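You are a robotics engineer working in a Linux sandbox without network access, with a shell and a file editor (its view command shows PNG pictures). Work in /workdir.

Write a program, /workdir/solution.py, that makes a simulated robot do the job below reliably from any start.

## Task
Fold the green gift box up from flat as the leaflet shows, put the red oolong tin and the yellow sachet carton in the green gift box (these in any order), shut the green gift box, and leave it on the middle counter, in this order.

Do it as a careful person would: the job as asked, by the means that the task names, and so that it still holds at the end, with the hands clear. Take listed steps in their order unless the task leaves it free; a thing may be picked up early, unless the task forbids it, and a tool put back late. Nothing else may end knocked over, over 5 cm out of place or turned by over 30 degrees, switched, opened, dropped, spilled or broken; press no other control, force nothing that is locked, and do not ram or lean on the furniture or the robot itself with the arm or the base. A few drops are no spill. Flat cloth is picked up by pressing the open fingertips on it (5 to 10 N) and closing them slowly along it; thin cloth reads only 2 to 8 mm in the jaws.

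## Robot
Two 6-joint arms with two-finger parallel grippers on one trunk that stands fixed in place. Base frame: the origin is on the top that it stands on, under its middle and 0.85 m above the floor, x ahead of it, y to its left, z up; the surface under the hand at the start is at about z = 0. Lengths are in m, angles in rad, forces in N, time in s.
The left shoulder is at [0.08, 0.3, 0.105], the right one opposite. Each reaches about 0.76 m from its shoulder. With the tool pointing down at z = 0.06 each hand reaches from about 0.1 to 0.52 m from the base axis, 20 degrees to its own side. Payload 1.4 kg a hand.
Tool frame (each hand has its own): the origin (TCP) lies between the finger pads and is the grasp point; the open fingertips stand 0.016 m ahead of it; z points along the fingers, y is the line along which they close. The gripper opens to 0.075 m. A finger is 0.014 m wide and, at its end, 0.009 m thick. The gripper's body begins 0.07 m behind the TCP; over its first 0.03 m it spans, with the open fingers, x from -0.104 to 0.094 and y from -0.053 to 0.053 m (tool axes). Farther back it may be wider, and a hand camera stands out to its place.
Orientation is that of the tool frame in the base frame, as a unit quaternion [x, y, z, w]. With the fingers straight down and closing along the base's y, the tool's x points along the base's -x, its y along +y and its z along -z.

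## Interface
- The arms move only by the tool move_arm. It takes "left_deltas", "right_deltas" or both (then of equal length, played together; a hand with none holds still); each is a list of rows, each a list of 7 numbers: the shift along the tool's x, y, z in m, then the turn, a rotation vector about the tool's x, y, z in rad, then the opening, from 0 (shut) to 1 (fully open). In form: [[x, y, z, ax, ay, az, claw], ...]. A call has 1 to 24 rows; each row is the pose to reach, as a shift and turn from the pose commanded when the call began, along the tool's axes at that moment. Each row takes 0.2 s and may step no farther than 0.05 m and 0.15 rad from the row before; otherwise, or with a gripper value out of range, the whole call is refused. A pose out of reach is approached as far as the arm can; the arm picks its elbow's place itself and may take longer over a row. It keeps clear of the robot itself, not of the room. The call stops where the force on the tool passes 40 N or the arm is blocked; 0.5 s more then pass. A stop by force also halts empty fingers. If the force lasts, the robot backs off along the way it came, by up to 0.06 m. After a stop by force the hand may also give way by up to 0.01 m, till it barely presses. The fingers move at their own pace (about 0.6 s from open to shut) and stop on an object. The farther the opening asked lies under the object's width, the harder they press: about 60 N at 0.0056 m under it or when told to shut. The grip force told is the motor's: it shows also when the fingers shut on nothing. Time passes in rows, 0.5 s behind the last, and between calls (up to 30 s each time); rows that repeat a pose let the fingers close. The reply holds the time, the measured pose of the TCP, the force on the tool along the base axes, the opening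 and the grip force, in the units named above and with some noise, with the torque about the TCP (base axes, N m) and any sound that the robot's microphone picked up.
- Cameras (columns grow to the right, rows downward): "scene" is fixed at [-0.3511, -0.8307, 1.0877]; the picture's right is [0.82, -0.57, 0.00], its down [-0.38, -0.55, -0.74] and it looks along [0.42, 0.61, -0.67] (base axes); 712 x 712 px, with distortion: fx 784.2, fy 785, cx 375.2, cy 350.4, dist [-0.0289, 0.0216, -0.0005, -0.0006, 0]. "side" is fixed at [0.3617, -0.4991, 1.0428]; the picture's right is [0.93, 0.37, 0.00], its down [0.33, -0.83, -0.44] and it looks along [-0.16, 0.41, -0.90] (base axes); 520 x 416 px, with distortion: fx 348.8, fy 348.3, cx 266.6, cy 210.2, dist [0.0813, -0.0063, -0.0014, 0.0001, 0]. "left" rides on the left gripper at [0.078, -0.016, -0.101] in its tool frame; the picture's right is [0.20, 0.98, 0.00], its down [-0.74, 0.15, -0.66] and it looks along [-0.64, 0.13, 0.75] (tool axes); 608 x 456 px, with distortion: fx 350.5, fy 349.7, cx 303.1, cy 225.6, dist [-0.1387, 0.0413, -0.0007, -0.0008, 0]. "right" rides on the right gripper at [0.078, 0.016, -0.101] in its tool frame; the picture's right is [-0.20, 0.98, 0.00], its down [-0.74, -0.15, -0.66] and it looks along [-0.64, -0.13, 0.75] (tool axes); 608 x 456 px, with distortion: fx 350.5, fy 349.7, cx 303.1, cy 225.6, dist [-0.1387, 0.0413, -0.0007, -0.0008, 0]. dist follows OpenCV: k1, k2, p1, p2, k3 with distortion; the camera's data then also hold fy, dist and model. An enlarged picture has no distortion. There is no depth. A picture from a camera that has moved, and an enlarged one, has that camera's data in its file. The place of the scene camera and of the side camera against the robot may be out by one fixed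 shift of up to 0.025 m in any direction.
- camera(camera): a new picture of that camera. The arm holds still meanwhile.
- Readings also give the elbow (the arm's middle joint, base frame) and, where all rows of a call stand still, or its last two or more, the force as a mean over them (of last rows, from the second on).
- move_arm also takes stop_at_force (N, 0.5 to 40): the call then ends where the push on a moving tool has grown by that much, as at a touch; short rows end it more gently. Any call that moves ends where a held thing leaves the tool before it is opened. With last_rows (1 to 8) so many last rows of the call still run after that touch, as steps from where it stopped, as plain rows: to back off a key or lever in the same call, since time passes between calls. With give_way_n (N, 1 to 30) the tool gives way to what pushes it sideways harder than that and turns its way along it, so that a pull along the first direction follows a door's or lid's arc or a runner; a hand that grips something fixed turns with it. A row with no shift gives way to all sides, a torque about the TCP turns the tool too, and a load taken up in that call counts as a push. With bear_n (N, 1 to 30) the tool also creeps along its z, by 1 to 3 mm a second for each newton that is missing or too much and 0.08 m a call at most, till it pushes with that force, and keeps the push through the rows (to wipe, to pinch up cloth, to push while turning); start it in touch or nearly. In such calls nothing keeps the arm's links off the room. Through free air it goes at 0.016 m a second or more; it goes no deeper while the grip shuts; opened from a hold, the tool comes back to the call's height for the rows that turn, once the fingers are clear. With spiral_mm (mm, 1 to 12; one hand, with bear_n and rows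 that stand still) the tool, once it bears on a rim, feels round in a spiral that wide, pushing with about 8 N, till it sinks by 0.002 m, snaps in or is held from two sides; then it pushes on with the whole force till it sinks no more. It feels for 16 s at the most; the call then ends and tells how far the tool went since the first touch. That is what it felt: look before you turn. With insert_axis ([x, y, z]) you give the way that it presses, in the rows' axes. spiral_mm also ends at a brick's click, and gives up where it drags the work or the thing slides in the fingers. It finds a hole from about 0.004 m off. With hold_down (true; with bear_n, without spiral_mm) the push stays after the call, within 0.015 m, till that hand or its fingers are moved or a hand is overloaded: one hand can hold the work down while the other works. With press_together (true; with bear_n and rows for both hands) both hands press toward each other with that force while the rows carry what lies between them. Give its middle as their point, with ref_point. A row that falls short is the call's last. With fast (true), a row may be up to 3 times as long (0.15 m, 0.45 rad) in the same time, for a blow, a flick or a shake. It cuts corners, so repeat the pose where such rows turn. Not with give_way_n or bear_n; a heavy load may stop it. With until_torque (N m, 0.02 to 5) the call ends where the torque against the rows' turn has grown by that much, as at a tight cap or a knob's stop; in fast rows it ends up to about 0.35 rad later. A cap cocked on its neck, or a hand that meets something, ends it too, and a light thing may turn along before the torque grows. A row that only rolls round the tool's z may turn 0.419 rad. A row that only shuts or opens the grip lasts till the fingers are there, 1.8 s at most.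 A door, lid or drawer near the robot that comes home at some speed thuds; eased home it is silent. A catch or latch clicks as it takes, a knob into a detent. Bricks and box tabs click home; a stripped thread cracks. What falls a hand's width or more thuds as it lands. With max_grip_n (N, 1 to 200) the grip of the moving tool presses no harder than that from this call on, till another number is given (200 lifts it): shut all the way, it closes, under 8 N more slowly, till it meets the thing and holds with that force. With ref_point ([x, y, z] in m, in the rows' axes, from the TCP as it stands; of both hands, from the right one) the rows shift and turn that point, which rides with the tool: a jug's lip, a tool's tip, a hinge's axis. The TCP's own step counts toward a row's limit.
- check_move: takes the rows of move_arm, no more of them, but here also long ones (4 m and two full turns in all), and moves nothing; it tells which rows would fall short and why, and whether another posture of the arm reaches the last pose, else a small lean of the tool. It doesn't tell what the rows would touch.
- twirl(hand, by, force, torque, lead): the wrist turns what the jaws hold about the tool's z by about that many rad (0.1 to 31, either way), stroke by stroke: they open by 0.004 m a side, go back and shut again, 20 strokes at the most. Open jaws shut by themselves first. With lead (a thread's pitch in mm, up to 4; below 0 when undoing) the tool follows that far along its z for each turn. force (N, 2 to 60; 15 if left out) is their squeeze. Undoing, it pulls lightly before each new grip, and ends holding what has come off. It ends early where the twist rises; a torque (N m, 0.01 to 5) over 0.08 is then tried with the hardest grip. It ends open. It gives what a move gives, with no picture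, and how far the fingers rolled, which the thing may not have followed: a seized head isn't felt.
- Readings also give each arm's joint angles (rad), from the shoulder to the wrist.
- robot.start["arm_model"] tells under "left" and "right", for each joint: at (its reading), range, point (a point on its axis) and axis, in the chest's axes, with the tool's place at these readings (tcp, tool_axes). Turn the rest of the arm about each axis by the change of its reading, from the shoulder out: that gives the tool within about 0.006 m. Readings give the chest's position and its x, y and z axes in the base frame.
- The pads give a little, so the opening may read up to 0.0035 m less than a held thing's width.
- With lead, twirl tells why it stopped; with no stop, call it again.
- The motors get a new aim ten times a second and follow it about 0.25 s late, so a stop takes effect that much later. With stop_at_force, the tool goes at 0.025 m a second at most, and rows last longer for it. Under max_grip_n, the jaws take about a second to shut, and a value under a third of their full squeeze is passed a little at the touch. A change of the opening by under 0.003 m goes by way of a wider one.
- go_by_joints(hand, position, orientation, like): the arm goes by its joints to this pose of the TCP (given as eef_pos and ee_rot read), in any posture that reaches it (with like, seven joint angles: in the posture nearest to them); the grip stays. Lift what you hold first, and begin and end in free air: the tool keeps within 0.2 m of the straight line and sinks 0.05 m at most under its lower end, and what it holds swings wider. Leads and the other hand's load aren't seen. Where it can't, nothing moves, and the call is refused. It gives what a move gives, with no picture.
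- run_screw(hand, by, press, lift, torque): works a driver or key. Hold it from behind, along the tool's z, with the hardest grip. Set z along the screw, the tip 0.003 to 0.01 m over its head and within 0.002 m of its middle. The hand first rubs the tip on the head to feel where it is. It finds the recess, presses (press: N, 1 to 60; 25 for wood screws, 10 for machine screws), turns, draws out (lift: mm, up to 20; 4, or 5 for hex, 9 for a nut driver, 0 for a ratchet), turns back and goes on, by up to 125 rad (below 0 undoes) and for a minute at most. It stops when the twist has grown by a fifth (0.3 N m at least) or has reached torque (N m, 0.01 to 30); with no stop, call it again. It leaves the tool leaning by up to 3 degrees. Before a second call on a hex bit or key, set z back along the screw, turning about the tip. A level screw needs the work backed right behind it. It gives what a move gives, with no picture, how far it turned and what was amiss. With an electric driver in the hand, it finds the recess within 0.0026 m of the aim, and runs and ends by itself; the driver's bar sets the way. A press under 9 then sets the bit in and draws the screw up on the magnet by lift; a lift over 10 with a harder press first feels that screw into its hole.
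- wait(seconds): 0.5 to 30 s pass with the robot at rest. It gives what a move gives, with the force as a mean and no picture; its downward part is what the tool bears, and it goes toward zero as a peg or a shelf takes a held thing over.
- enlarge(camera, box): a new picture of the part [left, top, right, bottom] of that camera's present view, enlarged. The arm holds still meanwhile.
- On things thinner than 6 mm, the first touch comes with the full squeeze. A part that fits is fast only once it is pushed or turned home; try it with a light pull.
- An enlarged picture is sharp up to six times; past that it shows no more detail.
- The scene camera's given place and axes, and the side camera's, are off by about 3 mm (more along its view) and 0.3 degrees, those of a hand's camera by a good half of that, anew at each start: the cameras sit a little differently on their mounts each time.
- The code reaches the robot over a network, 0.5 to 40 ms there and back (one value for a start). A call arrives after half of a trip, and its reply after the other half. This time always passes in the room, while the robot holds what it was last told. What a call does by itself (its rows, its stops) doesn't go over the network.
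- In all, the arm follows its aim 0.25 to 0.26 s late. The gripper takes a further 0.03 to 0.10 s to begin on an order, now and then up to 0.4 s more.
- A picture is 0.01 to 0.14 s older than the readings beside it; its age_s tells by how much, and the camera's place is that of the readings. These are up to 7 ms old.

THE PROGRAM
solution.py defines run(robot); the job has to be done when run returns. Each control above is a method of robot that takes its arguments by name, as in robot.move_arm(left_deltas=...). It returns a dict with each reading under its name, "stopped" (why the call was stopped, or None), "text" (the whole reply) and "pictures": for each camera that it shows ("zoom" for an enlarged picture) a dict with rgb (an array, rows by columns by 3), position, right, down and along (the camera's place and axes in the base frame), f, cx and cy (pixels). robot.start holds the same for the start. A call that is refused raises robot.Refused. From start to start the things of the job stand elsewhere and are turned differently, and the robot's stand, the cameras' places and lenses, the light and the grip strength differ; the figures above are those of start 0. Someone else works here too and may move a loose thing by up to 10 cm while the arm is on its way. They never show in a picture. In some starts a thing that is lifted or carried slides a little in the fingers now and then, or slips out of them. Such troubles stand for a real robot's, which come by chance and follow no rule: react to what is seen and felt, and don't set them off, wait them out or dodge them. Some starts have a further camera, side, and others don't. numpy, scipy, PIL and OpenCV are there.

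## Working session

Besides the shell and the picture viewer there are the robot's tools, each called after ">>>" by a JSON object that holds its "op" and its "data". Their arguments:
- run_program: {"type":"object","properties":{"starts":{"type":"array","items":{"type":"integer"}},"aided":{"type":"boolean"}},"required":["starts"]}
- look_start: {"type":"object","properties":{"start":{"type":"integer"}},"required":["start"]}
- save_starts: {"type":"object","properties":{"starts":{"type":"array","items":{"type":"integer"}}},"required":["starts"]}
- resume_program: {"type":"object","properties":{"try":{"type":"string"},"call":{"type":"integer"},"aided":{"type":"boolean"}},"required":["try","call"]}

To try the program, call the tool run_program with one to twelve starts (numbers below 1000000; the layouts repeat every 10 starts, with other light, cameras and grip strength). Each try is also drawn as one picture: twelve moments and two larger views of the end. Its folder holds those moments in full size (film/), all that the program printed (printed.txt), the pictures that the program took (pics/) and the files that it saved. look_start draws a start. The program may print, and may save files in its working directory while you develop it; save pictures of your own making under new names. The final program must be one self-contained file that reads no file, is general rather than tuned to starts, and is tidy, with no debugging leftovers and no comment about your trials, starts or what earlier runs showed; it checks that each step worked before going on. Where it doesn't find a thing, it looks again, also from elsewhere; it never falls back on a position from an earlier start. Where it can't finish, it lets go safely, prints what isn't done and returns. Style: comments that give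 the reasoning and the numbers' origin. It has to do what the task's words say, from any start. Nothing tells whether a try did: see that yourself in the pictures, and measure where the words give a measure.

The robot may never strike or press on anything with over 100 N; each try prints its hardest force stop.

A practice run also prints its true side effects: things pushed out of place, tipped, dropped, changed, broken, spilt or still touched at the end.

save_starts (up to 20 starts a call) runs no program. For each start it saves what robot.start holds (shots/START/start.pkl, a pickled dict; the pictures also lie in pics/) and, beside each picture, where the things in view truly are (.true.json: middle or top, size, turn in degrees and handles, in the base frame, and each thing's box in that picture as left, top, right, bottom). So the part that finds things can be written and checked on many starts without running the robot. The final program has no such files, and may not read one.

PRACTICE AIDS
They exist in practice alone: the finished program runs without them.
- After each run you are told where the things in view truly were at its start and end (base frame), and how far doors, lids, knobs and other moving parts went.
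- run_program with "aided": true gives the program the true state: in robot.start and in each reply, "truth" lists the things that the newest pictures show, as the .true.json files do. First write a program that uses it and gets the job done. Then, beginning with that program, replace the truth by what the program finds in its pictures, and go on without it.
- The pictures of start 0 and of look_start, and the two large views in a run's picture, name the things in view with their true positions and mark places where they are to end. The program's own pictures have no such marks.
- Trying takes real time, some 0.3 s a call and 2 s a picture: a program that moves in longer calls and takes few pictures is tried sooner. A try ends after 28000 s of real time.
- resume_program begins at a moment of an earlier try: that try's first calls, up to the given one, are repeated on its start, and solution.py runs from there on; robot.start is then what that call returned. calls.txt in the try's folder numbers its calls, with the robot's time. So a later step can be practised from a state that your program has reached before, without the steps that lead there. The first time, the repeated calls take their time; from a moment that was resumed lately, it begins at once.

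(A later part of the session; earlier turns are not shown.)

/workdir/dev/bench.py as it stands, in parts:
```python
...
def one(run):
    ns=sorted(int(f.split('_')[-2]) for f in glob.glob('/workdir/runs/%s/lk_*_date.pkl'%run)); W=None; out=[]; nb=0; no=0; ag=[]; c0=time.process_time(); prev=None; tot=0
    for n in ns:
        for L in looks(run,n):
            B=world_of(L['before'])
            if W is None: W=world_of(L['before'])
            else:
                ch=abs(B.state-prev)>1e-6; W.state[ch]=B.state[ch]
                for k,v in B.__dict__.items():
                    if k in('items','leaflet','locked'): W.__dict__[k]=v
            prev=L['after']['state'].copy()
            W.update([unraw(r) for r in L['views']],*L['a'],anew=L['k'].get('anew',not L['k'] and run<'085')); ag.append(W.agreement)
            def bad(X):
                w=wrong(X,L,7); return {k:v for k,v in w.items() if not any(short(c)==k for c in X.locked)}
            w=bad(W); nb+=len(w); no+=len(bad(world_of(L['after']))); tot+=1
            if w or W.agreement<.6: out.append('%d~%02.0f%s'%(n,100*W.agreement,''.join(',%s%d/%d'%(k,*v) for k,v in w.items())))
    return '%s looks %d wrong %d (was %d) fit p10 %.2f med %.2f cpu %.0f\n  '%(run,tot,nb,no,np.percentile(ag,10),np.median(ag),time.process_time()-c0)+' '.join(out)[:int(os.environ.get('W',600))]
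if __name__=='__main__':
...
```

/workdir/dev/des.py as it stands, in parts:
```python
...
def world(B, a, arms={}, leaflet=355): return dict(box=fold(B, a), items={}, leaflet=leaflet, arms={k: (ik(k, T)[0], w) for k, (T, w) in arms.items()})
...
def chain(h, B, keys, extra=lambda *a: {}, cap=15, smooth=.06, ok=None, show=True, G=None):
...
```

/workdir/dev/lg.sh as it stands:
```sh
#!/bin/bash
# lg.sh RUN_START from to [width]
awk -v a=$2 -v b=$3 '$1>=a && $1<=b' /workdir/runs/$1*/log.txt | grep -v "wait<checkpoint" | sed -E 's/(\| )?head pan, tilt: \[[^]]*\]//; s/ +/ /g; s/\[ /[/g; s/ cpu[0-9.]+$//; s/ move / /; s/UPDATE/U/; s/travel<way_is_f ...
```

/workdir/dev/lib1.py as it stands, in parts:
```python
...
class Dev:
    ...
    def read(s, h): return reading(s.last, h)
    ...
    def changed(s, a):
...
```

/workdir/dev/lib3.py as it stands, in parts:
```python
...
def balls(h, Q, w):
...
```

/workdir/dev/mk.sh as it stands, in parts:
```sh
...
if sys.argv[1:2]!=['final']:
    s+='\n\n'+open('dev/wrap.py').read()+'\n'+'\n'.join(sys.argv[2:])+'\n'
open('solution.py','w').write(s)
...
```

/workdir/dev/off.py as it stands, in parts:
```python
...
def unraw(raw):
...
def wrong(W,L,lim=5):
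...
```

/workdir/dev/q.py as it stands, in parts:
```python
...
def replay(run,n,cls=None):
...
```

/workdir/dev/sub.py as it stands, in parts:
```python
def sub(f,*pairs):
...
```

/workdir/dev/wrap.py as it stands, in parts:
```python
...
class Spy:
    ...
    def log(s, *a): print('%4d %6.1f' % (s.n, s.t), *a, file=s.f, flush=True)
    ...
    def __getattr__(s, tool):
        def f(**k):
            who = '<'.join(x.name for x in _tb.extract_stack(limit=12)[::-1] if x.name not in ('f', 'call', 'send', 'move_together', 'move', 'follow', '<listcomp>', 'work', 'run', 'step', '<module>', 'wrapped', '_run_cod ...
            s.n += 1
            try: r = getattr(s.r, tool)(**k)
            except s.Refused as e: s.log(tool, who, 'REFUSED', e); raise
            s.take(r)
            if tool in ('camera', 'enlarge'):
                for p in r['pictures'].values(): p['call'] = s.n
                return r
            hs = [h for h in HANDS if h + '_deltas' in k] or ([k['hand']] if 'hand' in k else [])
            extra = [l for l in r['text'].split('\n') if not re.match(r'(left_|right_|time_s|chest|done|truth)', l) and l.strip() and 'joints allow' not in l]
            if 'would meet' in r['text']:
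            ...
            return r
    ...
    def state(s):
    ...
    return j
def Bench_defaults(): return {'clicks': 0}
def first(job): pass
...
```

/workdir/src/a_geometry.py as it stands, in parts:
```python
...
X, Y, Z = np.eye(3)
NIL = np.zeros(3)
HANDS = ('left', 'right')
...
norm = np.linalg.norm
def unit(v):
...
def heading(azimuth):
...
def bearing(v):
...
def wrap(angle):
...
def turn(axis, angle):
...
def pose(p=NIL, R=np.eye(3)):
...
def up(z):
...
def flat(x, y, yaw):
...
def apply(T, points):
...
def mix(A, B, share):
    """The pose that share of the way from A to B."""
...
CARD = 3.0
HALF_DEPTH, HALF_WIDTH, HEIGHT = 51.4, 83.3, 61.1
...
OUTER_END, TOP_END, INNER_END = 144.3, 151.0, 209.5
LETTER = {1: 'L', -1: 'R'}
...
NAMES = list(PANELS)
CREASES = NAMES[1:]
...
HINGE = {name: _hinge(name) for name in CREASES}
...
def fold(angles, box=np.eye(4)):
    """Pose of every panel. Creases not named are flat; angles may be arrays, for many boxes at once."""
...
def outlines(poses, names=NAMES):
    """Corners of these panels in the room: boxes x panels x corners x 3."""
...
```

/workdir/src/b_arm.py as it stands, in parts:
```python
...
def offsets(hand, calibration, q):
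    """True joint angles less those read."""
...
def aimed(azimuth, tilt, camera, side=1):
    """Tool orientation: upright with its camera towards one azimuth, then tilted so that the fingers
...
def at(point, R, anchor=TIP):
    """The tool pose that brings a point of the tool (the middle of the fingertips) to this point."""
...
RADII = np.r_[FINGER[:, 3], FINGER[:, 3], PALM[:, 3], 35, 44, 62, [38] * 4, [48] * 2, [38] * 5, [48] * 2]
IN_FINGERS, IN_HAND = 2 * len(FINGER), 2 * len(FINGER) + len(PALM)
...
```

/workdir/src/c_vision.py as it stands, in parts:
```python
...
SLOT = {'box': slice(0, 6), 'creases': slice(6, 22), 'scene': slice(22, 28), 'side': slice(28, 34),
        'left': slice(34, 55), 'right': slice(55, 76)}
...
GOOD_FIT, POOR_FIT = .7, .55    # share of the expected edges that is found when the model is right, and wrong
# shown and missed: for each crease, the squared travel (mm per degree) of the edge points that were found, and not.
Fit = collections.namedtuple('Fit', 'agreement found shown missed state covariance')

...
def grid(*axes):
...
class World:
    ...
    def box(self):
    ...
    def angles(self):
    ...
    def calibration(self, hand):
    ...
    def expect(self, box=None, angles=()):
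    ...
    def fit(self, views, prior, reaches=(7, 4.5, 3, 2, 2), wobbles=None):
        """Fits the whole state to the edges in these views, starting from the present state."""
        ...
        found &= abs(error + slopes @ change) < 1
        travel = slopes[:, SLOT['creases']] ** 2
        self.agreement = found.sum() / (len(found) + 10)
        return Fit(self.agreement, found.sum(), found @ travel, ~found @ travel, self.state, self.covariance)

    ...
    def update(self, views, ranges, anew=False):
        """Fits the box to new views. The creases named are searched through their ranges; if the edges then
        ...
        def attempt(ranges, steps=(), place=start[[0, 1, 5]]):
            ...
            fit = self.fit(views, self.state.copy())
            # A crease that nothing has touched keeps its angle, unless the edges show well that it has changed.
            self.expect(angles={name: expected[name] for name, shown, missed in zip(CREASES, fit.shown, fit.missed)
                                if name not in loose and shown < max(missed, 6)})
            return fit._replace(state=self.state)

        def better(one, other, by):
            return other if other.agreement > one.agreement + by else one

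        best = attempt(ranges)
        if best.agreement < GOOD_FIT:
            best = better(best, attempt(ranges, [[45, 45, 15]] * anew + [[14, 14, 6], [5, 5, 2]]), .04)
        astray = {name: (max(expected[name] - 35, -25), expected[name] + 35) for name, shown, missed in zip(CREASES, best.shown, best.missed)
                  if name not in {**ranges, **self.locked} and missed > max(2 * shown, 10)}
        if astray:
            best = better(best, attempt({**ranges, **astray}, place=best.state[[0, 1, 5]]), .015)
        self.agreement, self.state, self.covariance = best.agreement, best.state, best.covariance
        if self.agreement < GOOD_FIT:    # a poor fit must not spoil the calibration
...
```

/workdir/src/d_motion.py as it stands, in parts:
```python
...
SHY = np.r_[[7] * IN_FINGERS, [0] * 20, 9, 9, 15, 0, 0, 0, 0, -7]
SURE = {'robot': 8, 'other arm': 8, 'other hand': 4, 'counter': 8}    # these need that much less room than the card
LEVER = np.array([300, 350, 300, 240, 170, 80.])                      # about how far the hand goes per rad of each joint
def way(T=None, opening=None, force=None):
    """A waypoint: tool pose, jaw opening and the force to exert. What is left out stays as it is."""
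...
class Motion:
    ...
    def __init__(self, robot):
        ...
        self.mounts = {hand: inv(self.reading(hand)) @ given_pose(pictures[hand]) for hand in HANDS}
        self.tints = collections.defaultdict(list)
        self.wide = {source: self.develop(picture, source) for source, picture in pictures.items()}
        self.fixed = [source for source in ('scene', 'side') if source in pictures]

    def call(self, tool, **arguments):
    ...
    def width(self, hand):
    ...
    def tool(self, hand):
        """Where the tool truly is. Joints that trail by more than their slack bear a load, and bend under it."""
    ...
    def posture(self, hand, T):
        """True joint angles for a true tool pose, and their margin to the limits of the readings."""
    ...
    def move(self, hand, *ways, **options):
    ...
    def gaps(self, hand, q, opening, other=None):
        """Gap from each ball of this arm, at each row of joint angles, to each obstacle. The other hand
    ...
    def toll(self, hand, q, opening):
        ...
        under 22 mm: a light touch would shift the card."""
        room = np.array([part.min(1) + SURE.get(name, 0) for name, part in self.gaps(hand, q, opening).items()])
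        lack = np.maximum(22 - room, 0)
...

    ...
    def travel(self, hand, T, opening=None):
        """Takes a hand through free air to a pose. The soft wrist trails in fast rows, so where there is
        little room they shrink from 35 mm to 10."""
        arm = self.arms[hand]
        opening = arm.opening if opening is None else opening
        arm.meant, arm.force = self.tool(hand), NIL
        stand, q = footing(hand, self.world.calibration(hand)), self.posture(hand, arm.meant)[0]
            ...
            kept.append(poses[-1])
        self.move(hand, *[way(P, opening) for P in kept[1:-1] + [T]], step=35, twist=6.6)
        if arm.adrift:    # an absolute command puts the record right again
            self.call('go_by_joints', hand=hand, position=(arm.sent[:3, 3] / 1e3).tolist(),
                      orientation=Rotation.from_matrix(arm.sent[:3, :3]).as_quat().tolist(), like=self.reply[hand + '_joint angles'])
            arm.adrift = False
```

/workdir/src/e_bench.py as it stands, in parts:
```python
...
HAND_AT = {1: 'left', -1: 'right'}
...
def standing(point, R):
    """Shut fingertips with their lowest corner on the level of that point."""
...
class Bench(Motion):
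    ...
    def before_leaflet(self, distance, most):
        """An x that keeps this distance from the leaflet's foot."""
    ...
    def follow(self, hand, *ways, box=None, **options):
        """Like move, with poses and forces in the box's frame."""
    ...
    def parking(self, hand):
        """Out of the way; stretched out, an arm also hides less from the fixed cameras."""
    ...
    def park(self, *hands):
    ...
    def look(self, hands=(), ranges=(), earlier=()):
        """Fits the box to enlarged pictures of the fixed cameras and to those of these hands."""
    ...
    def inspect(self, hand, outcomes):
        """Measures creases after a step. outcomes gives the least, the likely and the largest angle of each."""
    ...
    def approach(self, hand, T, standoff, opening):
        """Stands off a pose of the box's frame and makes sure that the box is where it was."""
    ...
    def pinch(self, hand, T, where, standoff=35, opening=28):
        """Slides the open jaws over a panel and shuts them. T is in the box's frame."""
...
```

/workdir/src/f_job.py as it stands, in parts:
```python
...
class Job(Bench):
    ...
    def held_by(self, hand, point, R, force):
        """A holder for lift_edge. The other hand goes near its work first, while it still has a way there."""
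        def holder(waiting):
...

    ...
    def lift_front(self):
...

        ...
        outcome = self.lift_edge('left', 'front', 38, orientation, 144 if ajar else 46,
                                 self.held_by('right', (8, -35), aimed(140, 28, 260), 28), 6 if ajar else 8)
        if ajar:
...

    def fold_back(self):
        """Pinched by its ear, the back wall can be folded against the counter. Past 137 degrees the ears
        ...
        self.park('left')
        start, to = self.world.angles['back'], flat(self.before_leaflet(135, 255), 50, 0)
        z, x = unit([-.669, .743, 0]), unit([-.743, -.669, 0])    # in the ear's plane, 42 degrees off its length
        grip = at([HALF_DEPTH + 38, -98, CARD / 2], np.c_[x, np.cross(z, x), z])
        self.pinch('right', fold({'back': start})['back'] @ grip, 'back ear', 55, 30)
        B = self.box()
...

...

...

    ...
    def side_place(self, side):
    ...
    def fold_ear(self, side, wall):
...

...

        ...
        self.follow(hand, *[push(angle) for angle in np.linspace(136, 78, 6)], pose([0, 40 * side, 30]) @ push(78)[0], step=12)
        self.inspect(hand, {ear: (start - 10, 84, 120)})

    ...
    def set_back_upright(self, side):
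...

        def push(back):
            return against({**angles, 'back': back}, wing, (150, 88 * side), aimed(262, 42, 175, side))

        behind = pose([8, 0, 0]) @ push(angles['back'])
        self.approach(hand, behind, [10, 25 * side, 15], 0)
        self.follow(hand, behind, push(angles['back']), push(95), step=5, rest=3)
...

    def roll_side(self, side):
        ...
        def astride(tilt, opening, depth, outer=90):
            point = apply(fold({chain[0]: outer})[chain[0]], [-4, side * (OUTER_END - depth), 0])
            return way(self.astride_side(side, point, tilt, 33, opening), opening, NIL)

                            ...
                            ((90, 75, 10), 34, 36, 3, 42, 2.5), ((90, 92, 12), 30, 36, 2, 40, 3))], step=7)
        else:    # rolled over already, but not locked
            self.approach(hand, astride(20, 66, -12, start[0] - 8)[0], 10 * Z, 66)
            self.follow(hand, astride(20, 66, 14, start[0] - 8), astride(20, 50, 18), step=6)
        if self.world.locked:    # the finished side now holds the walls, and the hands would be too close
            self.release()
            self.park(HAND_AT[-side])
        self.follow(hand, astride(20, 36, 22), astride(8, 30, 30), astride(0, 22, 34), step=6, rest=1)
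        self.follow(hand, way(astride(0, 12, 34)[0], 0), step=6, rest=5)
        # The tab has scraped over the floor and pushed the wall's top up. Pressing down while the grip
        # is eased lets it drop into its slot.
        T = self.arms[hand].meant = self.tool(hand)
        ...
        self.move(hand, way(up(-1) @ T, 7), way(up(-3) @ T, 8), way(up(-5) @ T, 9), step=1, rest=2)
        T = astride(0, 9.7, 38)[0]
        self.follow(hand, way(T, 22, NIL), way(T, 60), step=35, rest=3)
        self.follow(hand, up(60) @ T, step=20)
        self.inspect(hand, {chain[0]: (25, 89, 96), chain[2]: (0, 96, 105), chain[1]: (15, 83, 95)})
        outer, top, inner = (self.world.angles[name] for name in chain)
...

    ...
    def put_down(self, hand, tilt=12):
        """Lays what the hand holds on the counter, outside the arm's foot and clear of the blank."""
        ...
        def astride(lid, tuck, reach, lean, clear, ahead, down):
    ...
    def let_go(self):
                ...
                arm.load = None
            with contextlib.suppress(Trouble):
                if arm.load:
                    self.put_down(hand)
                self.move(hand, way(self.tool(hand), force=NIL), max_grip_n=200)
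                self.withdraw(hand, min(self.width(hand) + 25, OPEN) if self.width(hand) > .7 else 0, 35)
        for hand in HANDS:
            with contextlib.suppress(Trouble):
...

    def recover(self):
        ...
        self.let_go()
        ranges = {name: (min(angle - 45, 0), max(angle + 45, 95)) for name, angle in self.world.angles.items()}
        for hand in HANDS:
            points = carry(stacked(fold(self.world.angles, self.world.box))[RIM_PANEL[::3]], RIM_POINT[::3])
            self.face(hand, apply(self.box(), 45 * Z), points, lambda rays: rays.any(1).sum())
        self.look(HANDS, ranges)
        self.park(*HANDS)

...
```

```bash
cd /workdir; cat > /tmp/a4.py <<'E'
exec(open('/workdir/dev/q.py').read())
def scen(run,what):
    n=[int(l.split()[0]) for l in open('/workdir/runs/%s/log.txt'%run) if '====== '+what in l][0]
    return replay(run,n)
for nm in ('108','106'):
  j=scen('085_start'+nm,'fold_back'); j.park('left'); B=j.box(); start=j.world.angles['back']; to=flat(j.before_leaflet(135,255),50,0)
  for ang,pt in ((30,(38,-98)),(42,(38,-98)),(52,(38,-100)),(62,(36,-102)),(72,(36,-104))):
    z=np.array([-np.sin(np.radians(ang)),np.cos(np.radians(ang)),0]); x=np.array([-z[1],z[0],0])
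    grip=at([HALF_DEPTH+pt[0],pt[1],CARD/2],np.c_[x,np.cross(z,x),z]); out=[]
    for so,a in ((55,start),(38,start),(0,start),(0,70),(0,100),(0,137),(45,137)):
        Bx=mix(B,to,min((a-start)/45,1)); j.world.expect(Bx,{'back':a})
        T=Bx@fold({'back':a})['back']@grip@up(-so); q,m=j.posture('right',T); g=j.gaps('right',q,30)
        v={k:(x_[:,IN_FINGERS:].min() if k in NAMES or k=='counter' else x_.min()) for k,x_ in g.items()}; k=min(v,key=v.get)
        out.append('%s%.0f/m%.0f/w%.0f'%(k.replace(' ',''),v[k],np.degrees(m),g['wingR'].min()))
    j.world.expect(B,{'back':start}); print(nm,ang,*out)
E
python3 /tmp/a4.py | grep -v route; timeout 500 python3 dev/dryrun.py 5 | cut -c1-220
```

```text
108 30 robot-38/m15/w35 robot-28/m11/w25 robot-12/m6/w10 counter3/m23/w10 counter5/m23/w10 robot-47/m-3/w10 robot-57/m-6/w28
108 42 robot-13/m26/w22 robot-8/m26/w14 wingR2/m20/w2 wingR2/m35/w2 wingR2/m31/w2 robot-17/m4/w2 robot-23/m2/w17
108 52 robot8/m32/w13 robot11/m32/w10 wingR-4/m32/w-4 wingR-4/m45/w-4 wingR-4/m39/w-4 wingR-4/m11/w-4 robot11/m10/w11
108 62 tuck20/m27/w10 tuck6/m33/w10 tuck-13/m37/w-8 tuck-13/m44/w-8 tuck-13/m46/w-8 tuck-13/m19/w-8 tuck13/m20/w10
108 72 tuck2/m18/w10 tuck-12/m23/w9 lid-9/m35/w-8 lid-9/m33/w-8 lid-9/m50/w-8 lid-9/m29/w-8 tuck-6/m31/w9
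106 30 robot3/m13/w35 counter3/m13/w25 counter-8/m16/w11 counter3/m28/w11 counter5/m30/w11 robot-23/m2/w11 robot-41/m-2/w28
106 42 counter32/m19/w22 counter26/m19/w14 wingR2/m20/w2 wingR2/m37/w2 wingR2/m38/w2 robot-0/m8/w2 robot-13/m5/w17
106 52 wingR46/m24/w14 wingR29/m24/w11 wingR-4/m23/w-4 wingR-4/m44/w-4 wingR-4/m45/w-4 wingR-4/m14/w-4 robot17/m12/w12
106 62 tuck21/m14/w11 tuck7/m20/w10 tuck-13/m28/w-7 tuck-13/m34/w-7 tuck-13/m52/w-7 tuck-13/m22/w-7 tuck13/m21/w11
106 72 tuck3/m5/w10 tuck-11/m9/w10 lid-8/m21/w-7 lid-8/m24/w-7 lid-8/m49/w-7 lid-8/m31/w-7 tuck-6/m32/w10
    left [[-53, -18, 126, 43, -12, -20], [-22, -17, 116, 67, 11, 36], [-68, 18, 81, 71, 15, 51], [-72, 24, 73, 78, -17, -71], [-72, 24, 73, 78, -17, -71], [-58, -1, 117, 66, 32, 93]]
    right [[37, -11, 121, 40, -12, -19], [51, 26, 70, 70, -12, -37], [67, -14, 121, 72, -5, -83], [10, -7, 116, 65, -32, -78], [74, 14, 103, 32, -9, -14], [55, 11, 98, 75, -32, -96]]
5 bear | 53s 19c 0p cpu4.6 [139, 29, -3] Wl:leaflet=8 
5 set_aside carton | 22s 11c 0p cpu1.3 [139, 29, -3] Wr:carton=-5 
5 pull_back | 14s 6c 6p cpu2.7 [88, 63, 5]  
5 lift_tuck | 29s 15c 9p cpu1.7 [88, 63, 5]  
5 lift_tuck | 15s 7c 6p cpu0.6 [88, 63, 5]  
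5 raise_lid | 47s 20c 9p cpu2.0 [213, 40, -28]  
5 lift_front | 31s 14c 9p cpu2.0 [213, 40, -28]  
5 lift_front | 27s 9c 6p cpu1.0 [213, 40, -28] Wl:other_arm=5 
5 fold_back | 49s 18c 11p cpu2.2 [255, 50, 0] Tr:robot=-10 Wr:lid=-4 Wr:robot=-16 Wr:tuck=-15 Wr:wingR=-8 
5 break_top 1 | 44s 21c 14p cpu3.0 [242, -35, 0] Wl:other_arm=7 Wr:front=7 Wr:lid=7 
5 fold_ear 1 back | 31s 13c 11p cpu3.4 [242, -35, 0] Tr:box=7 Wl:innerL=-0 Wl:wingL=6 Wr:front=7 Wr:lid=7 
5 fold_ear 1 front | 15s 6c 6p cpu0.9 [242, -35, 0]  
5 raise_side 1 | 27s 11c 6p cpu1.4 [242, -35, 0] Tl:box=-4 Wl:tuck=7 Wl:wingL=-5 
5 roll_side 1 | 37s 18c 18p cpu1.2 [242, -35, 0] Tl:box=4 Wl:innerL=-11 Wl:other_arm=4 Wl:tuck=-5 
5 break_top -1 | 50s 23c 14p cpu3.4 [242, 35, 0] Wl:front=7 Wl:lid=7 Wr:other_arm=7 
5 fold_ear -1 back | 32s 13c 11p cpu3.2 [242, 35, 0] Tl:box=3 Wl:front=7 Wl:lid=7 Wr:innerR=-0 Wr:wingR=6 
5 fold_ear -1 front | 17s 6c 6p cpu1.0 [242, 35, 0]  
5 raise_side -1 | 29s 12c 6p cpu1.7 [242, 35, 0] Tr:box=-4 Wr:tuck=7 Wr:wingR=-5 
5 roll_side -1 | 45s 20c 18p cpu2.8 [242, 35, 0] Tr:box=4 Wr:innerR=-11 Wr:tuck=-5 
5 pack carton | 29s 13c 5p cpu3.7 [242, 35, 0] Wr:carton=-5 
5 pack tin | 25s 11c 5p cpu2.7 [242, 35, 0] Wl:tin=-5 
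5 fold_wing 1 | 41s 16c 11p cpu2.0 [235, -20, 0] Wl:wingL=-4 
5 fold_wing -1 | 45s 19c 11p cpu2.6 [235, 20, 0] Wr:wingR=-4 
5 shut_lid | 33s 13c 10p cpu1.7 [245, -28, -20] Tr:box=8 Wl:tuck=-12 Wl:wingL=-7 Wr:tuck=-1 
5 total 798 s 334 calls 208 pics
```

```bash
cd /workdir; cat > /tmp/a5.py <<'E'
exec(open('/workdir/dev/q.py').read())
def scen(run,what,k=0):
    n=[int(l.split()[0]) for l in open('/workdir/runs/%s/log.txt'%run) if '====== '+what in l][k]
    return replay(run,n)
def ori(bent,lean): return turn(X, -np.interp(bent, [0,45, 90, 120], lean)) @ aimed(0, np.interp(bent, [45, 90, 144], [-3, 0, 15]), 90)
def lposes(along,lean):
    point,axis,out=HINGE['front']; L=[]
    for bent in (0,25,46,70,90,120,144):
        e=apply(fold({'front':bent})['front'],point+along*axis+HEIGHT*out-CARD/2*Z); R=ori(bent,lean)
        L.append((bent,at(e-(10*Z if 50<bent<100 else 0),R,[0,-8*np.sign(R[:,1]@out),16])))
    return L
J=[scen('085_start105','lift_front'),scen('085_start108','lift_front')]
def gap2(j,TL,TR):
    P=[]
    for h,T in (('left',TL),('right',TR)):
        q=j.posture(h,T)[0]; c=j.world.calibration(h); P.append(balls(h,q-offsets(h,c,q),0)[0])
    return (norm(P[0][:,None]-P[1][None],axis=2)-RADII[:,None]-RADII).min()-8
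def ev(pt,az,tilt,cam,along=38,lean=(0,0,25,30)):
    w=[]
    for j in J:
        B=j.box(); TR=B@standing([*pt,CARD],aimed(az,tilt,cam)); q,m=j.posture('right',TR)
        if m<.12: return (-99,'reach')
        w+=[(gap2(j,B@T,TR),'arm%d'%b) for b,T in lposes(along,lean)]
        for fr in (0,90,144):
            j.world.expect(angles={'front':fr,'back':46}); g=j.gaps('right',q,0,j.parking('left'))
            w+=[(v.min()+(6 if k in NAMES else 0),k+str(fr)) for k,v in g.items() if k not in('floor','counter','other arm','other hand') and not k.startswith(('outer','top','inner'))]
    return min(w)
for j in J: j.P=j.parking('left'); j.parking=lambda h,j=j: j.P
print('now',ev((8,-35),140,28,260), [[round(gap2(j,j.box()@T,j.box()@standing([8,-35,3],aimed(140,28,260)))) for b,T in lposes(38,(0,0,25,30))] for j in J])
res=[]
for pt in ((8,-35),(8,-48),(12,-60)):
    for az,tilt,cam in grid((100,120,140),(22,28,35),(220,240,260,280)):
        res.append((*ev(pt,az,tilt,cam),pt,az,tilt,cam))
res.sort(key=lambda r:-r[0])
for r in res[:14]: print('%.0f'%r[0],*r[1:])
E
time python3 /tmp/a5.py
```

```text
now (np.float64(-10.59033469100051), 'arm144') [[16, 16, 1, 6, 7, 7, -11], [43, 38, 21, 19, 17, 14, -2]]
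12 arm144 (12, -60) 120.0 35.0 260.0
11 lid0 (12, -60) 120.0 28.0 240.0
8 arm70 (8, -48) 120.0 28.0 240.0
8 lid0 (8, -48) 120.0 35.0 240.0
8 lid0 (8, -35) 120.0 35.0 240.0
7 arm46 (8, -48) 100.0 35.0 220.0
7 wingR0 (12, -60) 100.0 35.0 220.0
5 lid0 (12, -60) 120.0 35.0 240.0
3 arm0 (12, -60) 140.0 35.0 280.0
3 arm46 (12, -60) 100.0 28.0 220.0
2 tuck0 (8, -48) 140.0 35.0 260.0
2 arm144 (12, -60) 140.0 28.0 260.0
2 arm46 (8, -48) 140.0 22.0 240.0
2 lid0 (12, -60) 140.0 22.0 240.0
real	0m16.016s
user	0m15.666s
sys	0m0.277s
```

```bash
cd /workdir; cat >> /tmp/a5.py <<'E'
print(); res=[]
for pt in ((0,-36),(6,-40)):
    for az,tilt,cam in grid((112,120,128),(28,32,36,40),(238,246,254,262)):
        res.append((*ev(pt,az,tilt,cam),pt,az,tilt,cam))
res.sort(key=lambda r:-r[0])
for r in res[:8]: print('%.0f'%r[0],*r[1:], [[round(gap2(j,j.box()@T,j.box()@standing([*r[2],3],aimed(*r[3:])))) for b,T in lposes(38,(0,0,25,30))] for j in J[:1]])
print('break_top')
for side,run in ((1,'085_start106'),(-1,'085_start106'),(1,'085_start108')):
  j=scen(run,'break_top %d'%side); j.world.expect(j.side_place(side)); B=j.box(); hand,other,k=HAND_AT[side],HAND_AT[-side],LETTER[side]
  point,axis,out=HINGE['top'+k]; R=aimed(270,-3,180,side)
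  Ts=[at(apply(fold({'top'+k:b})['inner'+k],point-20*side*axis+(INNER_END-OUTER_END)*out-1.5*Z),R,[0,-8*np.sign(R[:,1]@out),16]) for b in (0,25,50)]
  P=j.parking(hand); res=[]
  for az,tilt,cam in [(45,36,195)]+list(grid((45,55,65),(32,38,44),(180,195,210))):
    TH=B@standing([-10,101*side,3],aimed(az,tilt,cam,side)); q,m=j.posture(other,TH); g=j.gaps(other,q,0,P)
    own=min((v.min(),kk) for kk,v in g.items() if kk not in('floor','counter','other arm','other hand') and not kk.startswith(('outer','top','inner')))
    res.append((min(gap2(j,*([B@T,TH][::side])) for T in Ts),own,np.degrees(m),az,tilt,cam))
  print(side,run,'now %.0f %.0f %s'%(res[0][0],*res[0][1]),['%.0f %.0f %s m%.0f %d,%d,%d'%(r[0],*r[1],*r[2:]) for r in sorted(res,key=lambda r:-min(r[0],r[1][0]+4))[:4]])
E
sed -i 's/^for pt in ((8,-35),(8,-48),(12,-60)):/for pt in ():/' /tmp/a5.py; python3 /tmp/a5.py
```

```text
now (np.float64(-10.59033469100051), 'arm144') [[16, 16, 1, 6, 7, 7, -11], [43, 38, 21, 19, 17, 14, -2]]

12 front144 (6, -40) 120.0 40.0 246.0 [[23, 36, 29, 35, 36, 29, 15]]
10 front144 (6, -40) 112.0 40.0 238.0 [[21, 31, 20, 34, 40, 35, 21]]
10 lid0 (6, -40) 120.0 32.0 238.0 [[17, 30, 18, 16, 34, 32, 15]]
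9 front144 (6, -40) 112.0 40.0 246.0 [[15, 25, 13, 28, 28, 24, 11]]
9 front144 (6, -40) 112.0 36.0 238.0 [[16, 24, 11, 21, 34, 29, 14]]
9 arm144 (6, -40) 128.0 40.0 254.0 [[24, 37, 37, 36, 32, 24, 9]]
8 arm144 (6, -40) 128.0 32.0 246.0 [[19, 32, 21, 17, 30, 25, 8]]
8 arm144 (6, -40) 120.0 36.0 246.0 [[18, 32, 19, 22, 31, 24, 8]]
break_top
1 085_start106 now 11 -1 lid ['25 8 front m44 45,44,195', '8 7 front m46 45,44,210', '35 3 tuck m48 45,38,180', '43 2 front m42 45,44,180']
-1 085_start106 now 14 3 front ['14 3 front m51 45,36,195', '17 3 lid m53 45,32,180', '36 2 front m40 55,44,195', '17 1 front m49 45,38,195']
1 085_start108 now 9 8 front earL ['21 9 lid m52 45,32,180', '32 7 robot m39 55,44,195', '15 7 front m41 55,44,210', '13 6 robot m48 45,38,195']
```

```bash
cd /workdir; cp -r src bak/src_085 2>/dev/null; cat dev/sub.py; python3 - <<'E'
exec(open('dev/sub.py').read())
sub('src/c_vision.py',
"""# shown and missed: for each crease, the squared travel (mm per degree) of the edge points that were found, and not.
Fit = collections.namedtuple('Fit', 'agreement found shown missed state covariance')""",
"""ENOUGH = 8                      # edge points, 24 mm of edge, that prove or disprove a crease's angle
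# found and lead: the edge points found, and by how many they outnumber the others. shown and missed:
# for each crease, how many of the points that move with it were found, and not.
Fit = collections.namedtuple('Fit', 'agreement found lead shown missed state covariance')""",
"""        travel = slopes[:, SLOT['creases']] ** 2
        self.agreement = found.sum() / (len(found) + 10)
        return Fit(self.agreement, found.sum(), found @ travel, ~found @ travel, self.state, self.covariance)""",
"""        moving = np.minimum((slopes[:, SLOT['creases']] / .4) ** 2, 1)    # in full from 23 mm off the crease
        self.agreement = found.sum() / (len(found) + 10)
        return Fit(self.agreement, found.sum(), found.sum() - (~found).sum(), found @ moving, ~found @ moving,
                   self.state, self.covariance)""",
"""            # A crease that nothing has touched keeps its angle, unless the edges show well that it has changed.
            self.expect(angles={name: expected[name] for name, shown, missed in zip(CREASES, fit.shown, fit.missed)
                                if name not in loose and shown < max(missed, 6)})
            return fit._replace(state=self.state)

        def better(one, other, by):
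            return other if other.agreement > one.agreement + by else one

        best = attempt(ranges)
        if best.agreement < GOOD_FIT:
            best = better(best, attempt(ranges, [[45, 45, 15]] * anew + [[14, 14, 6], [5, 5, 2]]), .04)
        astray = {name: (max(expected[name] - 35, -25), expected[name] + 35) for name, shown, missed in zip(CREASES, best.shown, best.missed)
                  if name not in {**ranges, **self.locked} and missed > max(2 * shown, 10)}
        if astray:
            best = better(best, attempt({**ranges, **astray}, place=best.state[[0, 1, 5]]), .015)
""",
"""            for i, name in enumerate(CREASES):    # a crease keeps the angle expected unless the edges show another
                if fit.shown[i] < max(fit.missed[i], ENOUGH):
                    self.state[6 + i], self.covariance[6 + i, 6 + i] = expected[name], 100
            return fit

        best = attempt(ranges)
        if best.agreement < GOOD_FIT:
            other = attempt(ranges, [[45, 45, 15]] * anew + [[14, 14, 6], [5, 5, 2]])
            best = other if other.agreement > best.agreement + .04 else best
        for _ in range(3):
            astray = {name: (max(min(expected[name] - 45, -10), -25), max(expected[name] + 45, 95))
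                      for name, shown, missed in zip(CREASES, best.shown, best.missed)
                      if name not in self.locked and missed > max(2 * shown, ENOUGH)}
            other = attempt({**ranges, **astray}, place=best.state[[0, 1, 5]]) if astray.items() - ranges.items() else best
            if other.lead < best.lead + 2 * ENOUGH:
                break
            best, ranges = other, {**ranges, **astray}
""")
sub('dev/bench.py',"W.update([unraw(r) for r in L['views']],*L['a'],","rg={} if len(L['a'][0])==16 else {k:((-20,v[1]) if 'ear' in k else v) for k,v in L['a'][0].items()}; o0=outlines(fold(W.angles,W.box)); W.update([unraw(r) for r in L['views']],rg,",
"w=wrong(X,L,7); return","w=wrong(X,L,7); w={k:v for k,v in w.items() if k[0] not in 'ti' or k=='tuck' or abs(sum(X.angles[c+k[-1]] for c in('top','inner'))-sum(L['truth'].get('green gift box '+{'L':'left ','R':'right '}[k[-1]]+c,{'now':0})['now'] for c in('wall top','inner wall')))>9}; return",
"if w or W.agreement<.6: out.append('%d~%02.0f%s'%(n,100*W.agreement,","jump=norm(outlines(fold(W.angles,W.box))-o0,axis=-1).max()*(not rg)\n            if (set(w)!=last and w) or W.agreement<.6 or jump>15: out.append('%d~%02.0f%s%s'%(n,100*W.agreement,'J%d'%jump*int(jump>15),",
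"for k,v in w.items())))","for k,v in w.items())))\n            last=set(w)","prev=None; tot=0","prev=None; tot=0; last=set()")
E
cat dev/off.py | cut -c1-200 | head -30; grep -n "def expect" -A6 src/c_vision.py
```

```text
def sub(f,*pairs):
    f='/workdir/'+f; s=open(f).read()
    for a,b in zip(pairs[::2],pairs[1::2]):
        assert s.count(a)==1,(f,a,s.count(a)); s=s.replace(a,b)
    open(f,'w').write(s)
# offline helpers for the new program
import sys,glob,pickle,json,time,os
for _f in sorted(glob.glob('/workdir/src/*.py')): exec(compile(open(_f).read(),_f,'exec'))
np.set_printoptions(precision=1,suppress=True,linewidth=200)
TRUE={'front wall':'front','back wall':'back','lid':'lid','tuck flap':'tuck'}
for _s,_k in (('left','L'),('right','R')): TRUE.update({_s+' '+a:b+_k for a,b in (('front ear','front ear'),('back ear','back ear'),('lid wing','wing'),('outer wall','outer'),('wall top','top'),('inne
def from_truth(th):
    b=th['green gift box']; return np.array([b['centre'][0]*1e3,b['centre'][1]*1e3,b['yaw']+90]),{v:th['green gift box '+k]['now'] for k,v in TRUE.items() if 'green gift box '+k in th}
def rd(r,h): return pose(np.array(r[h+'_eef_pos'])*1e3,Rotation.from_quat(r[h+'_ee_rot']).as_matrix())
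def shot(s):
    r=pickle.load(open('/workdir/shots/%d/start.pkl'%s,'rb')); th={}
    for f in sorted(glob.glob('/workdir/shots/%d/pics/*.true.json'%s)):
        j=json.load(open(f)); j=j if isinstance(j,list) else j.get('things',j)
        for t in j: th[t['name']]=t
    return r,th
def unraw(raw):
    return View({**raw['picture'], 'rgb': np.ascontiguousarray(cv2.imdecode(raw['jpg'], 1)[..., ::-1])}, raw['source'], raw['tint'], raw['robot_balls'], raw['mount'])
def looks(run,n,kind='date'):
    f=open('/workdir/runs/%s/lk_%d_%s.pkl'%(run,n,kind),'rb'); out=[]
    while True:
        try: out.append(pickle.load(f))
        except EOFError: return out
def world_of(d):
    W=World(); W.__dict__.update(pickle.loads(d) if isinstance(d,bytes) else pickle.loads(pickle.dumps(d))); return W
def short(n): return n.replace('front ear', 'fe').replace('back ear', 'be').replace('outer', 'o').replace('inner', 'i').replace('wing', 'w').replace('top', 't').replace('front', 'F').replace('back', '
def wrong(W,L,lim=5):
    b,a=from_truth(L['truth']); e=W.angles
    for k in 'LR':
        if 'top'+k in a and 'inner'+k in a: a['inner'+k]+=a.pop('top'+k); e['inner'+k]+=e['top'+k]
    return {short(n):(round(e[n]),round(a[n])) for n in a if abs(e[n]-a[n])>lim}
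163:    def expect(self, box=None, angles=()):
164-        if box is not None:
165-            self.state[:6] = [*box[:2, 3], 0, 0, 0, bearing(box[:3, 0])]
166-        for name, angle in dict(angles).items():
167-            self.state[6 + CREASES.index(name)] = angle
168-
169-    def forget(self, box_spread, crease_spreads):
```

```bash
cd /workdir; (OMP_NUM_THREADS=1 W=700 python3 dev/bench.py 085 > /tmp/bench1.txt 2>&1 &) ; sleep 3; dev/lg.sh 085_start106 448 475 200 | grep -v "travel<\|approach<\|wait"; dev/lg.sh 085_start106 589 625 220 | grep -v "travel<\|approach<\|wait"; tail -30 runs/085_start106/calls.txt | cut -c1-150 | head -5
```

```text
 448 749.4 ====== roll_side -1 cpu 110
 452 753.9 U[scsiri] fit 0.93 n0 box [246.8 40.3 0.8] err [1.8 -5.7 -0.2] F 88 B 86 tuck 43 feL 89 beL 89 oL 90 tL 83 iL 96 feR 85 beR 82 oR 45 tR 31
 454 761.1 roll_side r22 F[0 -1 0] w40.1 g1 {feR89 beR89 oR89 tR98 iR12}
 455 763.2 withdraw<release<roll_side l8 F[-1 -1 -4] w28.5 g0 
 457 771.8 roll_side r9 F[1 0 2] w21.0 g3 {iR63}
 458 773.5 roll_side r6 F[-4 -3 2] w8.0 g53 {box245,52,2^1 tR71 iR109}
 459 774.6 roll_side r3 F[-2 1 20] w8.0 g53 
 460 776.5 roll_side r7 F[1 1 8] w9.6 g5 heard: click {box241,48,1^1 tR93 iR88}
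 461 778.2 roll_side r6 F[1 4 0] w60.2 g0 {box240,42,1}
 462 779.4 roll_side r3 F[1 0 -3] w60.2 g0 {box241,42,2^2}
 463 781.5 face<inspect<roll_side r7 F[1 1 2] w60.2 g0 {box241,42,2}
 466 781.5 U[scsiri] fit 0.89 n0 box [242.6 36. 1.8] err [1.6 -6. -0.2] F 88 B 86 tuck 42 feL 89 beL 89 oL 91 tL 83 iL 96 feR 85(89) beR 82(89) oR 90 tR 92 iR 95(88)
 467 784.6 face<inspect<roll_side r6 F[-2 -2 -3] w60.2 g0 
 470 784.6 U[scsiriri] fit 0.91 n0 box [242.5 36.5 1.7] err [1.5 -5.5 -0.3] F 88 B 87 tuck 43 feL 89 beL 89 oL 91 tL 83 iL 96 feR 85(89) beR 90 oR 90 tR 91 iR 96(88!)
 471 789.1 face<inspect<roll_side r7 F[2 1 3] w60.2 g0 
 474 789.1 U[scsiririri] fit 0.91 n0 box [242.5 36.2 1.7] err [1.5 -5.8 -0.3] F 88 B 86 tuck 43 feL 89 beL 89 oL 91 tL 83 iL 96 feR 85(89) beR 90 oR 90 tR 90 iR 98(88!)
 475 791.8 ====== pack carton cpu 118
 589 965.5 ====== shut_lid cpu 143
 590 968.2 hold_front<shut_lid l11 F[-4 1 6] w2.6 g53 {box242,-14,-18 F91}
 592 968.2 U[scsi] fit 0.91 n0 box [242.9 -19.5 -18.3] err [0.9 -5.5 -0.3] F 91 B 90 tuck 43 feL 89 beL 89 wL 96 oL 90 tL 83 iL 96 feR 89 beR 89 wR 97 oR 90 tR 83(90) iR 96(89)
 593 970.9 withdraw<release<shut_lid l8 F[-1 -1 -4] w28.3 g0 
 597 977.5 U[scsi] fit 0.93 n0 box [242.8 -19.6 -18.4] err [0.8 -5.6 -0.4] F 91 B 90 tuck 44 feL 89 beL 89 wL 94 oL 90 tL 83 iL 96 feR 89 beR 89 wR 97 oR 90 tR 83(90) iR 96(89)
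 601 982.1 U[scsiri] fit 0.86 n0 box [243. -19.7 -18.4] err [1. -5.7 -0.4] F 91 B 90 tuck 44 feL 89 beL 89 wL 94 oL 90 tL 83 iL 96 feR 89 beR 89 wR 97 oR 90 tR 83(90) iR 96(89)
 603 989.1 shut_lid r24 F[4 3 7] w37.3 g2 {lid31 tuck113}
 604 991.4 shut_lid r9 F[0 -1 5] w36.0 g2 {lid66 tuck106}
 605 992.9 shut_lid r4 F[1 0 5] w30.0 g1 {box246,-15,-19 lid76 tuck101 tR90}
 606 994.6 shut_lid r6 F[-1 -2 -1] w69.9 g0 
 607 996.7 shut_lid r8 F[1 1 6] w70.4 g1 {lid91 tuck88}
 609 1003.0 shut_lid r11 F[0 1 -3] w70.1 g0 
 610 1005.1 face<inspect<shut_lid r6 F[2 4 2] w70.1 g0 
 613 1005.1 U[scsiri] fit 0.88 n0 box [246.7 -20.8 -19.8] err [0.7 -5.8 -0.8] F 89 B 94 lid 90 tuck 89 feL 89 beL 89 wL 90 oL 90 tL 83 iL 96 feR 89 beR 89 wR 90(96) oR 90 tR 83(90) iR 96(89)
 614 1011.9 face<inspect<shut_lid r24 F[1 -1 0] w70.1 g0 
 615 1013.2 face<inspect<shut_lid r4 F[-1 -6 -2] w70.1 g0 
 618 1013.2 U[scsiriri] fit 0.91 n0 box [246.9 -20.7 -19.8] err [0.9 -5.7 -0.8] F 89 B 93 lid 90 tuck 89 feL 89 beL 89 wL 90 oL 91 tL 83 iL 96 feR 89 beR 89 wR 90(96) oR 90 tR 83(90) iR 96(89)
 619 1018.6 face<inspect<shut_lid r13 F[0 3 3] w70.1 g0 
 622 1018.6 U[scsiririri] fit 0.91 n0 box [247.1 -20.7 -19.7] err [1.1 -5.7 -0.7] F 89 B 93 lid 94 tuck 91 feL 89 beL 89 wL 90 oL 90 tL 83 iL 96 feR 89 beR 89 wR 90(96) oR 90 tR 83(90) iR 96(89)
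 623 1021.2 ====== None cpu 153
 624 1024.6 END []
595 977.5 s move_arm
596 977.5 s enlarge
597 977.7 s enlarge
598 982.1 s move_arm
599 982.1 s camera
```

```bash
cd /workdir; python3 - <<'E'
exec(open('dev/sub.py').read())
sub('src/f_job.py',
"self.held_by('right', (8, -35), aimed(140, 28, 260), 28)","self.held_by('right', (6, -38), aimed(120, 37, 245), 28)",
"""        z, x = unit([-.669, .743, 0]), unit([-.743, -.669, 0])    # in the ear's plane, 42 degrees off its length
        grip = at([HALF_DEPTH + 38, -98, CARD / 2], np.c_[x, np.cross(z, x), z])
        self.pinch('right', fold({'back': start})['back'] @ grip, 'back ear', 55, 30)""",
"""        # The fingers lie along the ear: steeper, they would touch the wing; flatter, the camera meets the arm's foot.
        grip = at([HALF_DEPTH + 35, -99, CARD / 2], np.c_[heading(227), -Z, heading(137)])
        self.pinch('right', fold({'back': start})['back'] @ grip, 'back ear', 48, 30)""",
"flat(self.before_leaflet(135, 255), 50, 0)","flat(self.before_leaflet(135, 255), 56, 0)",
"self.inspect(hand, {ear: (start - 10, 84, 120)})","self.inspect(hand, {ear: (-20, 84, 120)})",
"wing, (150, 88 * side), aimed(262, 42, 175, side))","wing, (165, 98 * side), aimed(284, 46, 115, side))",
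"self.approach(hand, behind, [10, 25 * side, 15], 0)","self.approach(hand, behind, [6, 25 * side, 15], 0)",
"apply(fold({chain[0]: outer})[chain[0]], [-4, side * (OUTER_END - depth), 0])","apply(fold({chain[0]: outer})[chain[0]], [-1, side * (OUTER_END - depth), 0])",
"""        else:    # rolled over already, but not locked
            self.approach(hand, astride(20, 66, -12, start[0] - 8)[0], 10 * Z, 66)
            self.follow(hand, astride(20, 66, 14, start[0] - 8), astride(20, 50, 18), step=6)
""","""        else:    # rolled over already: the outer finger sets the wall upright before the other one comes down
            behind = pose([0, 6 * side, 0]) @ astride(45, 58, 13, start[0])[0]
            self.approach(hand, behind, [0, 12 * side, 14], 58)
            self.follow(hand, behind, *[astride(45, 58, 13, outer) for outer in np.linspace(start[0], 90, 3)], astride(30, 46, 20), step=6)
""",
"""        self.follow(hand, astride(20, 36, 22), astride(8, 30, 30), astride(0, 22, 34), step=6, rest=1)
        self.follow(hand, way(astride(0, 12, 34)[0], 0), step=6, rest=5)
""","""        self.follow(hand, astride(20, 36, 22), astride(8, 32, 32), step=6)
        # The tab must scrape over the floor. Only jaws that reach well down the wall overcome that friction.
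        for depth in (44, 49, 49):
            self.follow(hand, astride(0, 28, depth), step=6, rest=1)
            self.follow(hand, way(astride(0, 12, depth)[0], 0), step=6, rest=5)
            if self.width(hand) < 11.5:    # a finished wall is 9.7 mm thick
                break
""",
"""        # The tab has scraped over the floor and pushed the wall's top up. Pressing down while the grip
        # is eased lets it drop into its slot.""","""        # That has pushed the wall's top up. Pressing down while the grip is eased drops the tab into its slot.""",
"""        T = astride(0, 9.7, 38)[0]
        self.follow(hand, way(T, 22, NIL), way(T, 60), step=35, rest=3)
        self.follow(hand, up(60) @ T, step=20)
""","""        T = astride(0, 9.7, 46)[0]
        self.follow(hand, way(T, 24, NIL), step=35, rest=2)
        self.follow(hand, way(up(10) @ T, 56), up(70) @ T, step=14)
""",
"""            with contextlib.suppress(Trouble):
                if arm.load:
                    self.put_down(hand)
                self.move(hand, way(self.tool(hand), force=NIL), max_grip_n=200)
""","""            with contextlib.suppress(Trouble):
                if arm.load:
                    self.put_down(hand)
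                arm.meant, arm.force = self.tool(hand), NIL    # a move that was cut short is not taken up again
                self.move(hand, way(), max_grip_n=200)
""",
"""        ranges = {name: (min(angle - 45, 0), max(angle + 45, 95)) for name, angle in self.world.angles.items()}
""","",
"self.look(HANDS, ranges)","self.look(HANDS)")
sub('src/d_motion.py',
"""        room = np.array([part.min(1) + SURE.get(name, 0) for name, part in self.gaps(hand, q, opening).items()])""",
"""        room = np.array([part.min(1) + SURE.get(name, 0) - self.wary * (name in ('robot', 'other arm'))
                         for name, part in self.gaps(hand, q, opening).items()])""",
"""        self.tints = collections.defaultdict(list)
""","""        self.wary = 0    # further room kept from the robot itself, after the controller has objected to a way
        self.tints = collections.defaultdict(list)
""",
"""        \"\"\"Takes a hand through free air to a pose. The soft wrist trails in fast rows, so where there is
        little room they shrink from 35 mm to 10.\"\"\"
        arm = self.arms[hand]
        opening = arm.opening if opening is None else opening
        arm.meant, arm.force""","""        \"\"\"Takes a hand through free air to a pose.\"\"\"
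        arm = self.arms[hand]
        for self.wary in (0, 12, 24):
            try:
                self.take_route(hand, T, arm.opening if opening is None else opening)
                break
            except Trouble as trouble:
                if 'would meet' not in str(trouble) or self.wary == 24:
                    raise
        if arm.adrift:    # an absolute command puts the record right again
            self.call('go_by_joints', hand=hand, position=(arm.sent[:3, 3] / 1e3).tolist(),
                      orientation=Rotation.from_matrix(arm.sent[:3, :3]).as_quat().tolist(), like=self.reply[hand + '_joint angles'])
            arm.adrift = False

    def take_route(self, hand, T, opening):
        \"\"\"The soft wrist trails in fast rows, so where there is little room they shrink from 35 mm to 10.\"\"\"
        arm = self.arms[hand]
        arm.meant, arm.force""",
"""step=35, twist=6.6)
        if arm.adrift:    # an absolute command puts the record right again
            self.call('go_by_joints', hand=hand, position=(arm.sent[:3, 3] / 1e3).tolist(),
                      orientation=Rotation.from_matrix(arm.sent[:3, :3]).as_quat().tolist(), like=self.reply[hand + '_joint angles'])
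            arm.adrift = False
""","""step=35, twist=6.6)
""")
sub('dev/wrap.py',"return {'clicks': 0}","return {'clicks': 0, 'wary': 0}","'travel<way" if False else "'joints allow' not in l","'joints allow' not in l and 'head pan' not in l")
E
python3 - <<'E'
exec(open('/workdir/dev/off.py').read())
z, x = unit([-.669, .743, 0]), unit([-.743, -.669, 0]); print(np.c_[x, np.cross(z, x), z].round(2).tolist(), bearing(x), bearing(z))
E
cat /tmp/bench1.txt
```

```text
[[-0.74, 0.0, -0.67], [-0.67, 0.0, 0.74], [0.0, 1.0, 0.0]] -138.0000087267178 131.9999912732822
085_start100 looks 58 wrong 3 (was 10) fit p10 0.79 med 0.89 cpu 31
  361~90J30 374~78J19 420~78,iL179/88 441~84J20 458~90J29
085_start101 looks 47 wrong 0 (was 2) fit p10 0.80 med 0.87 cpu 23
  
085_start102 looks 44 wrong 0 (was 0) fit p10 0.79 med 0.87 cpu 20
  360~85J15 385~87J16
```

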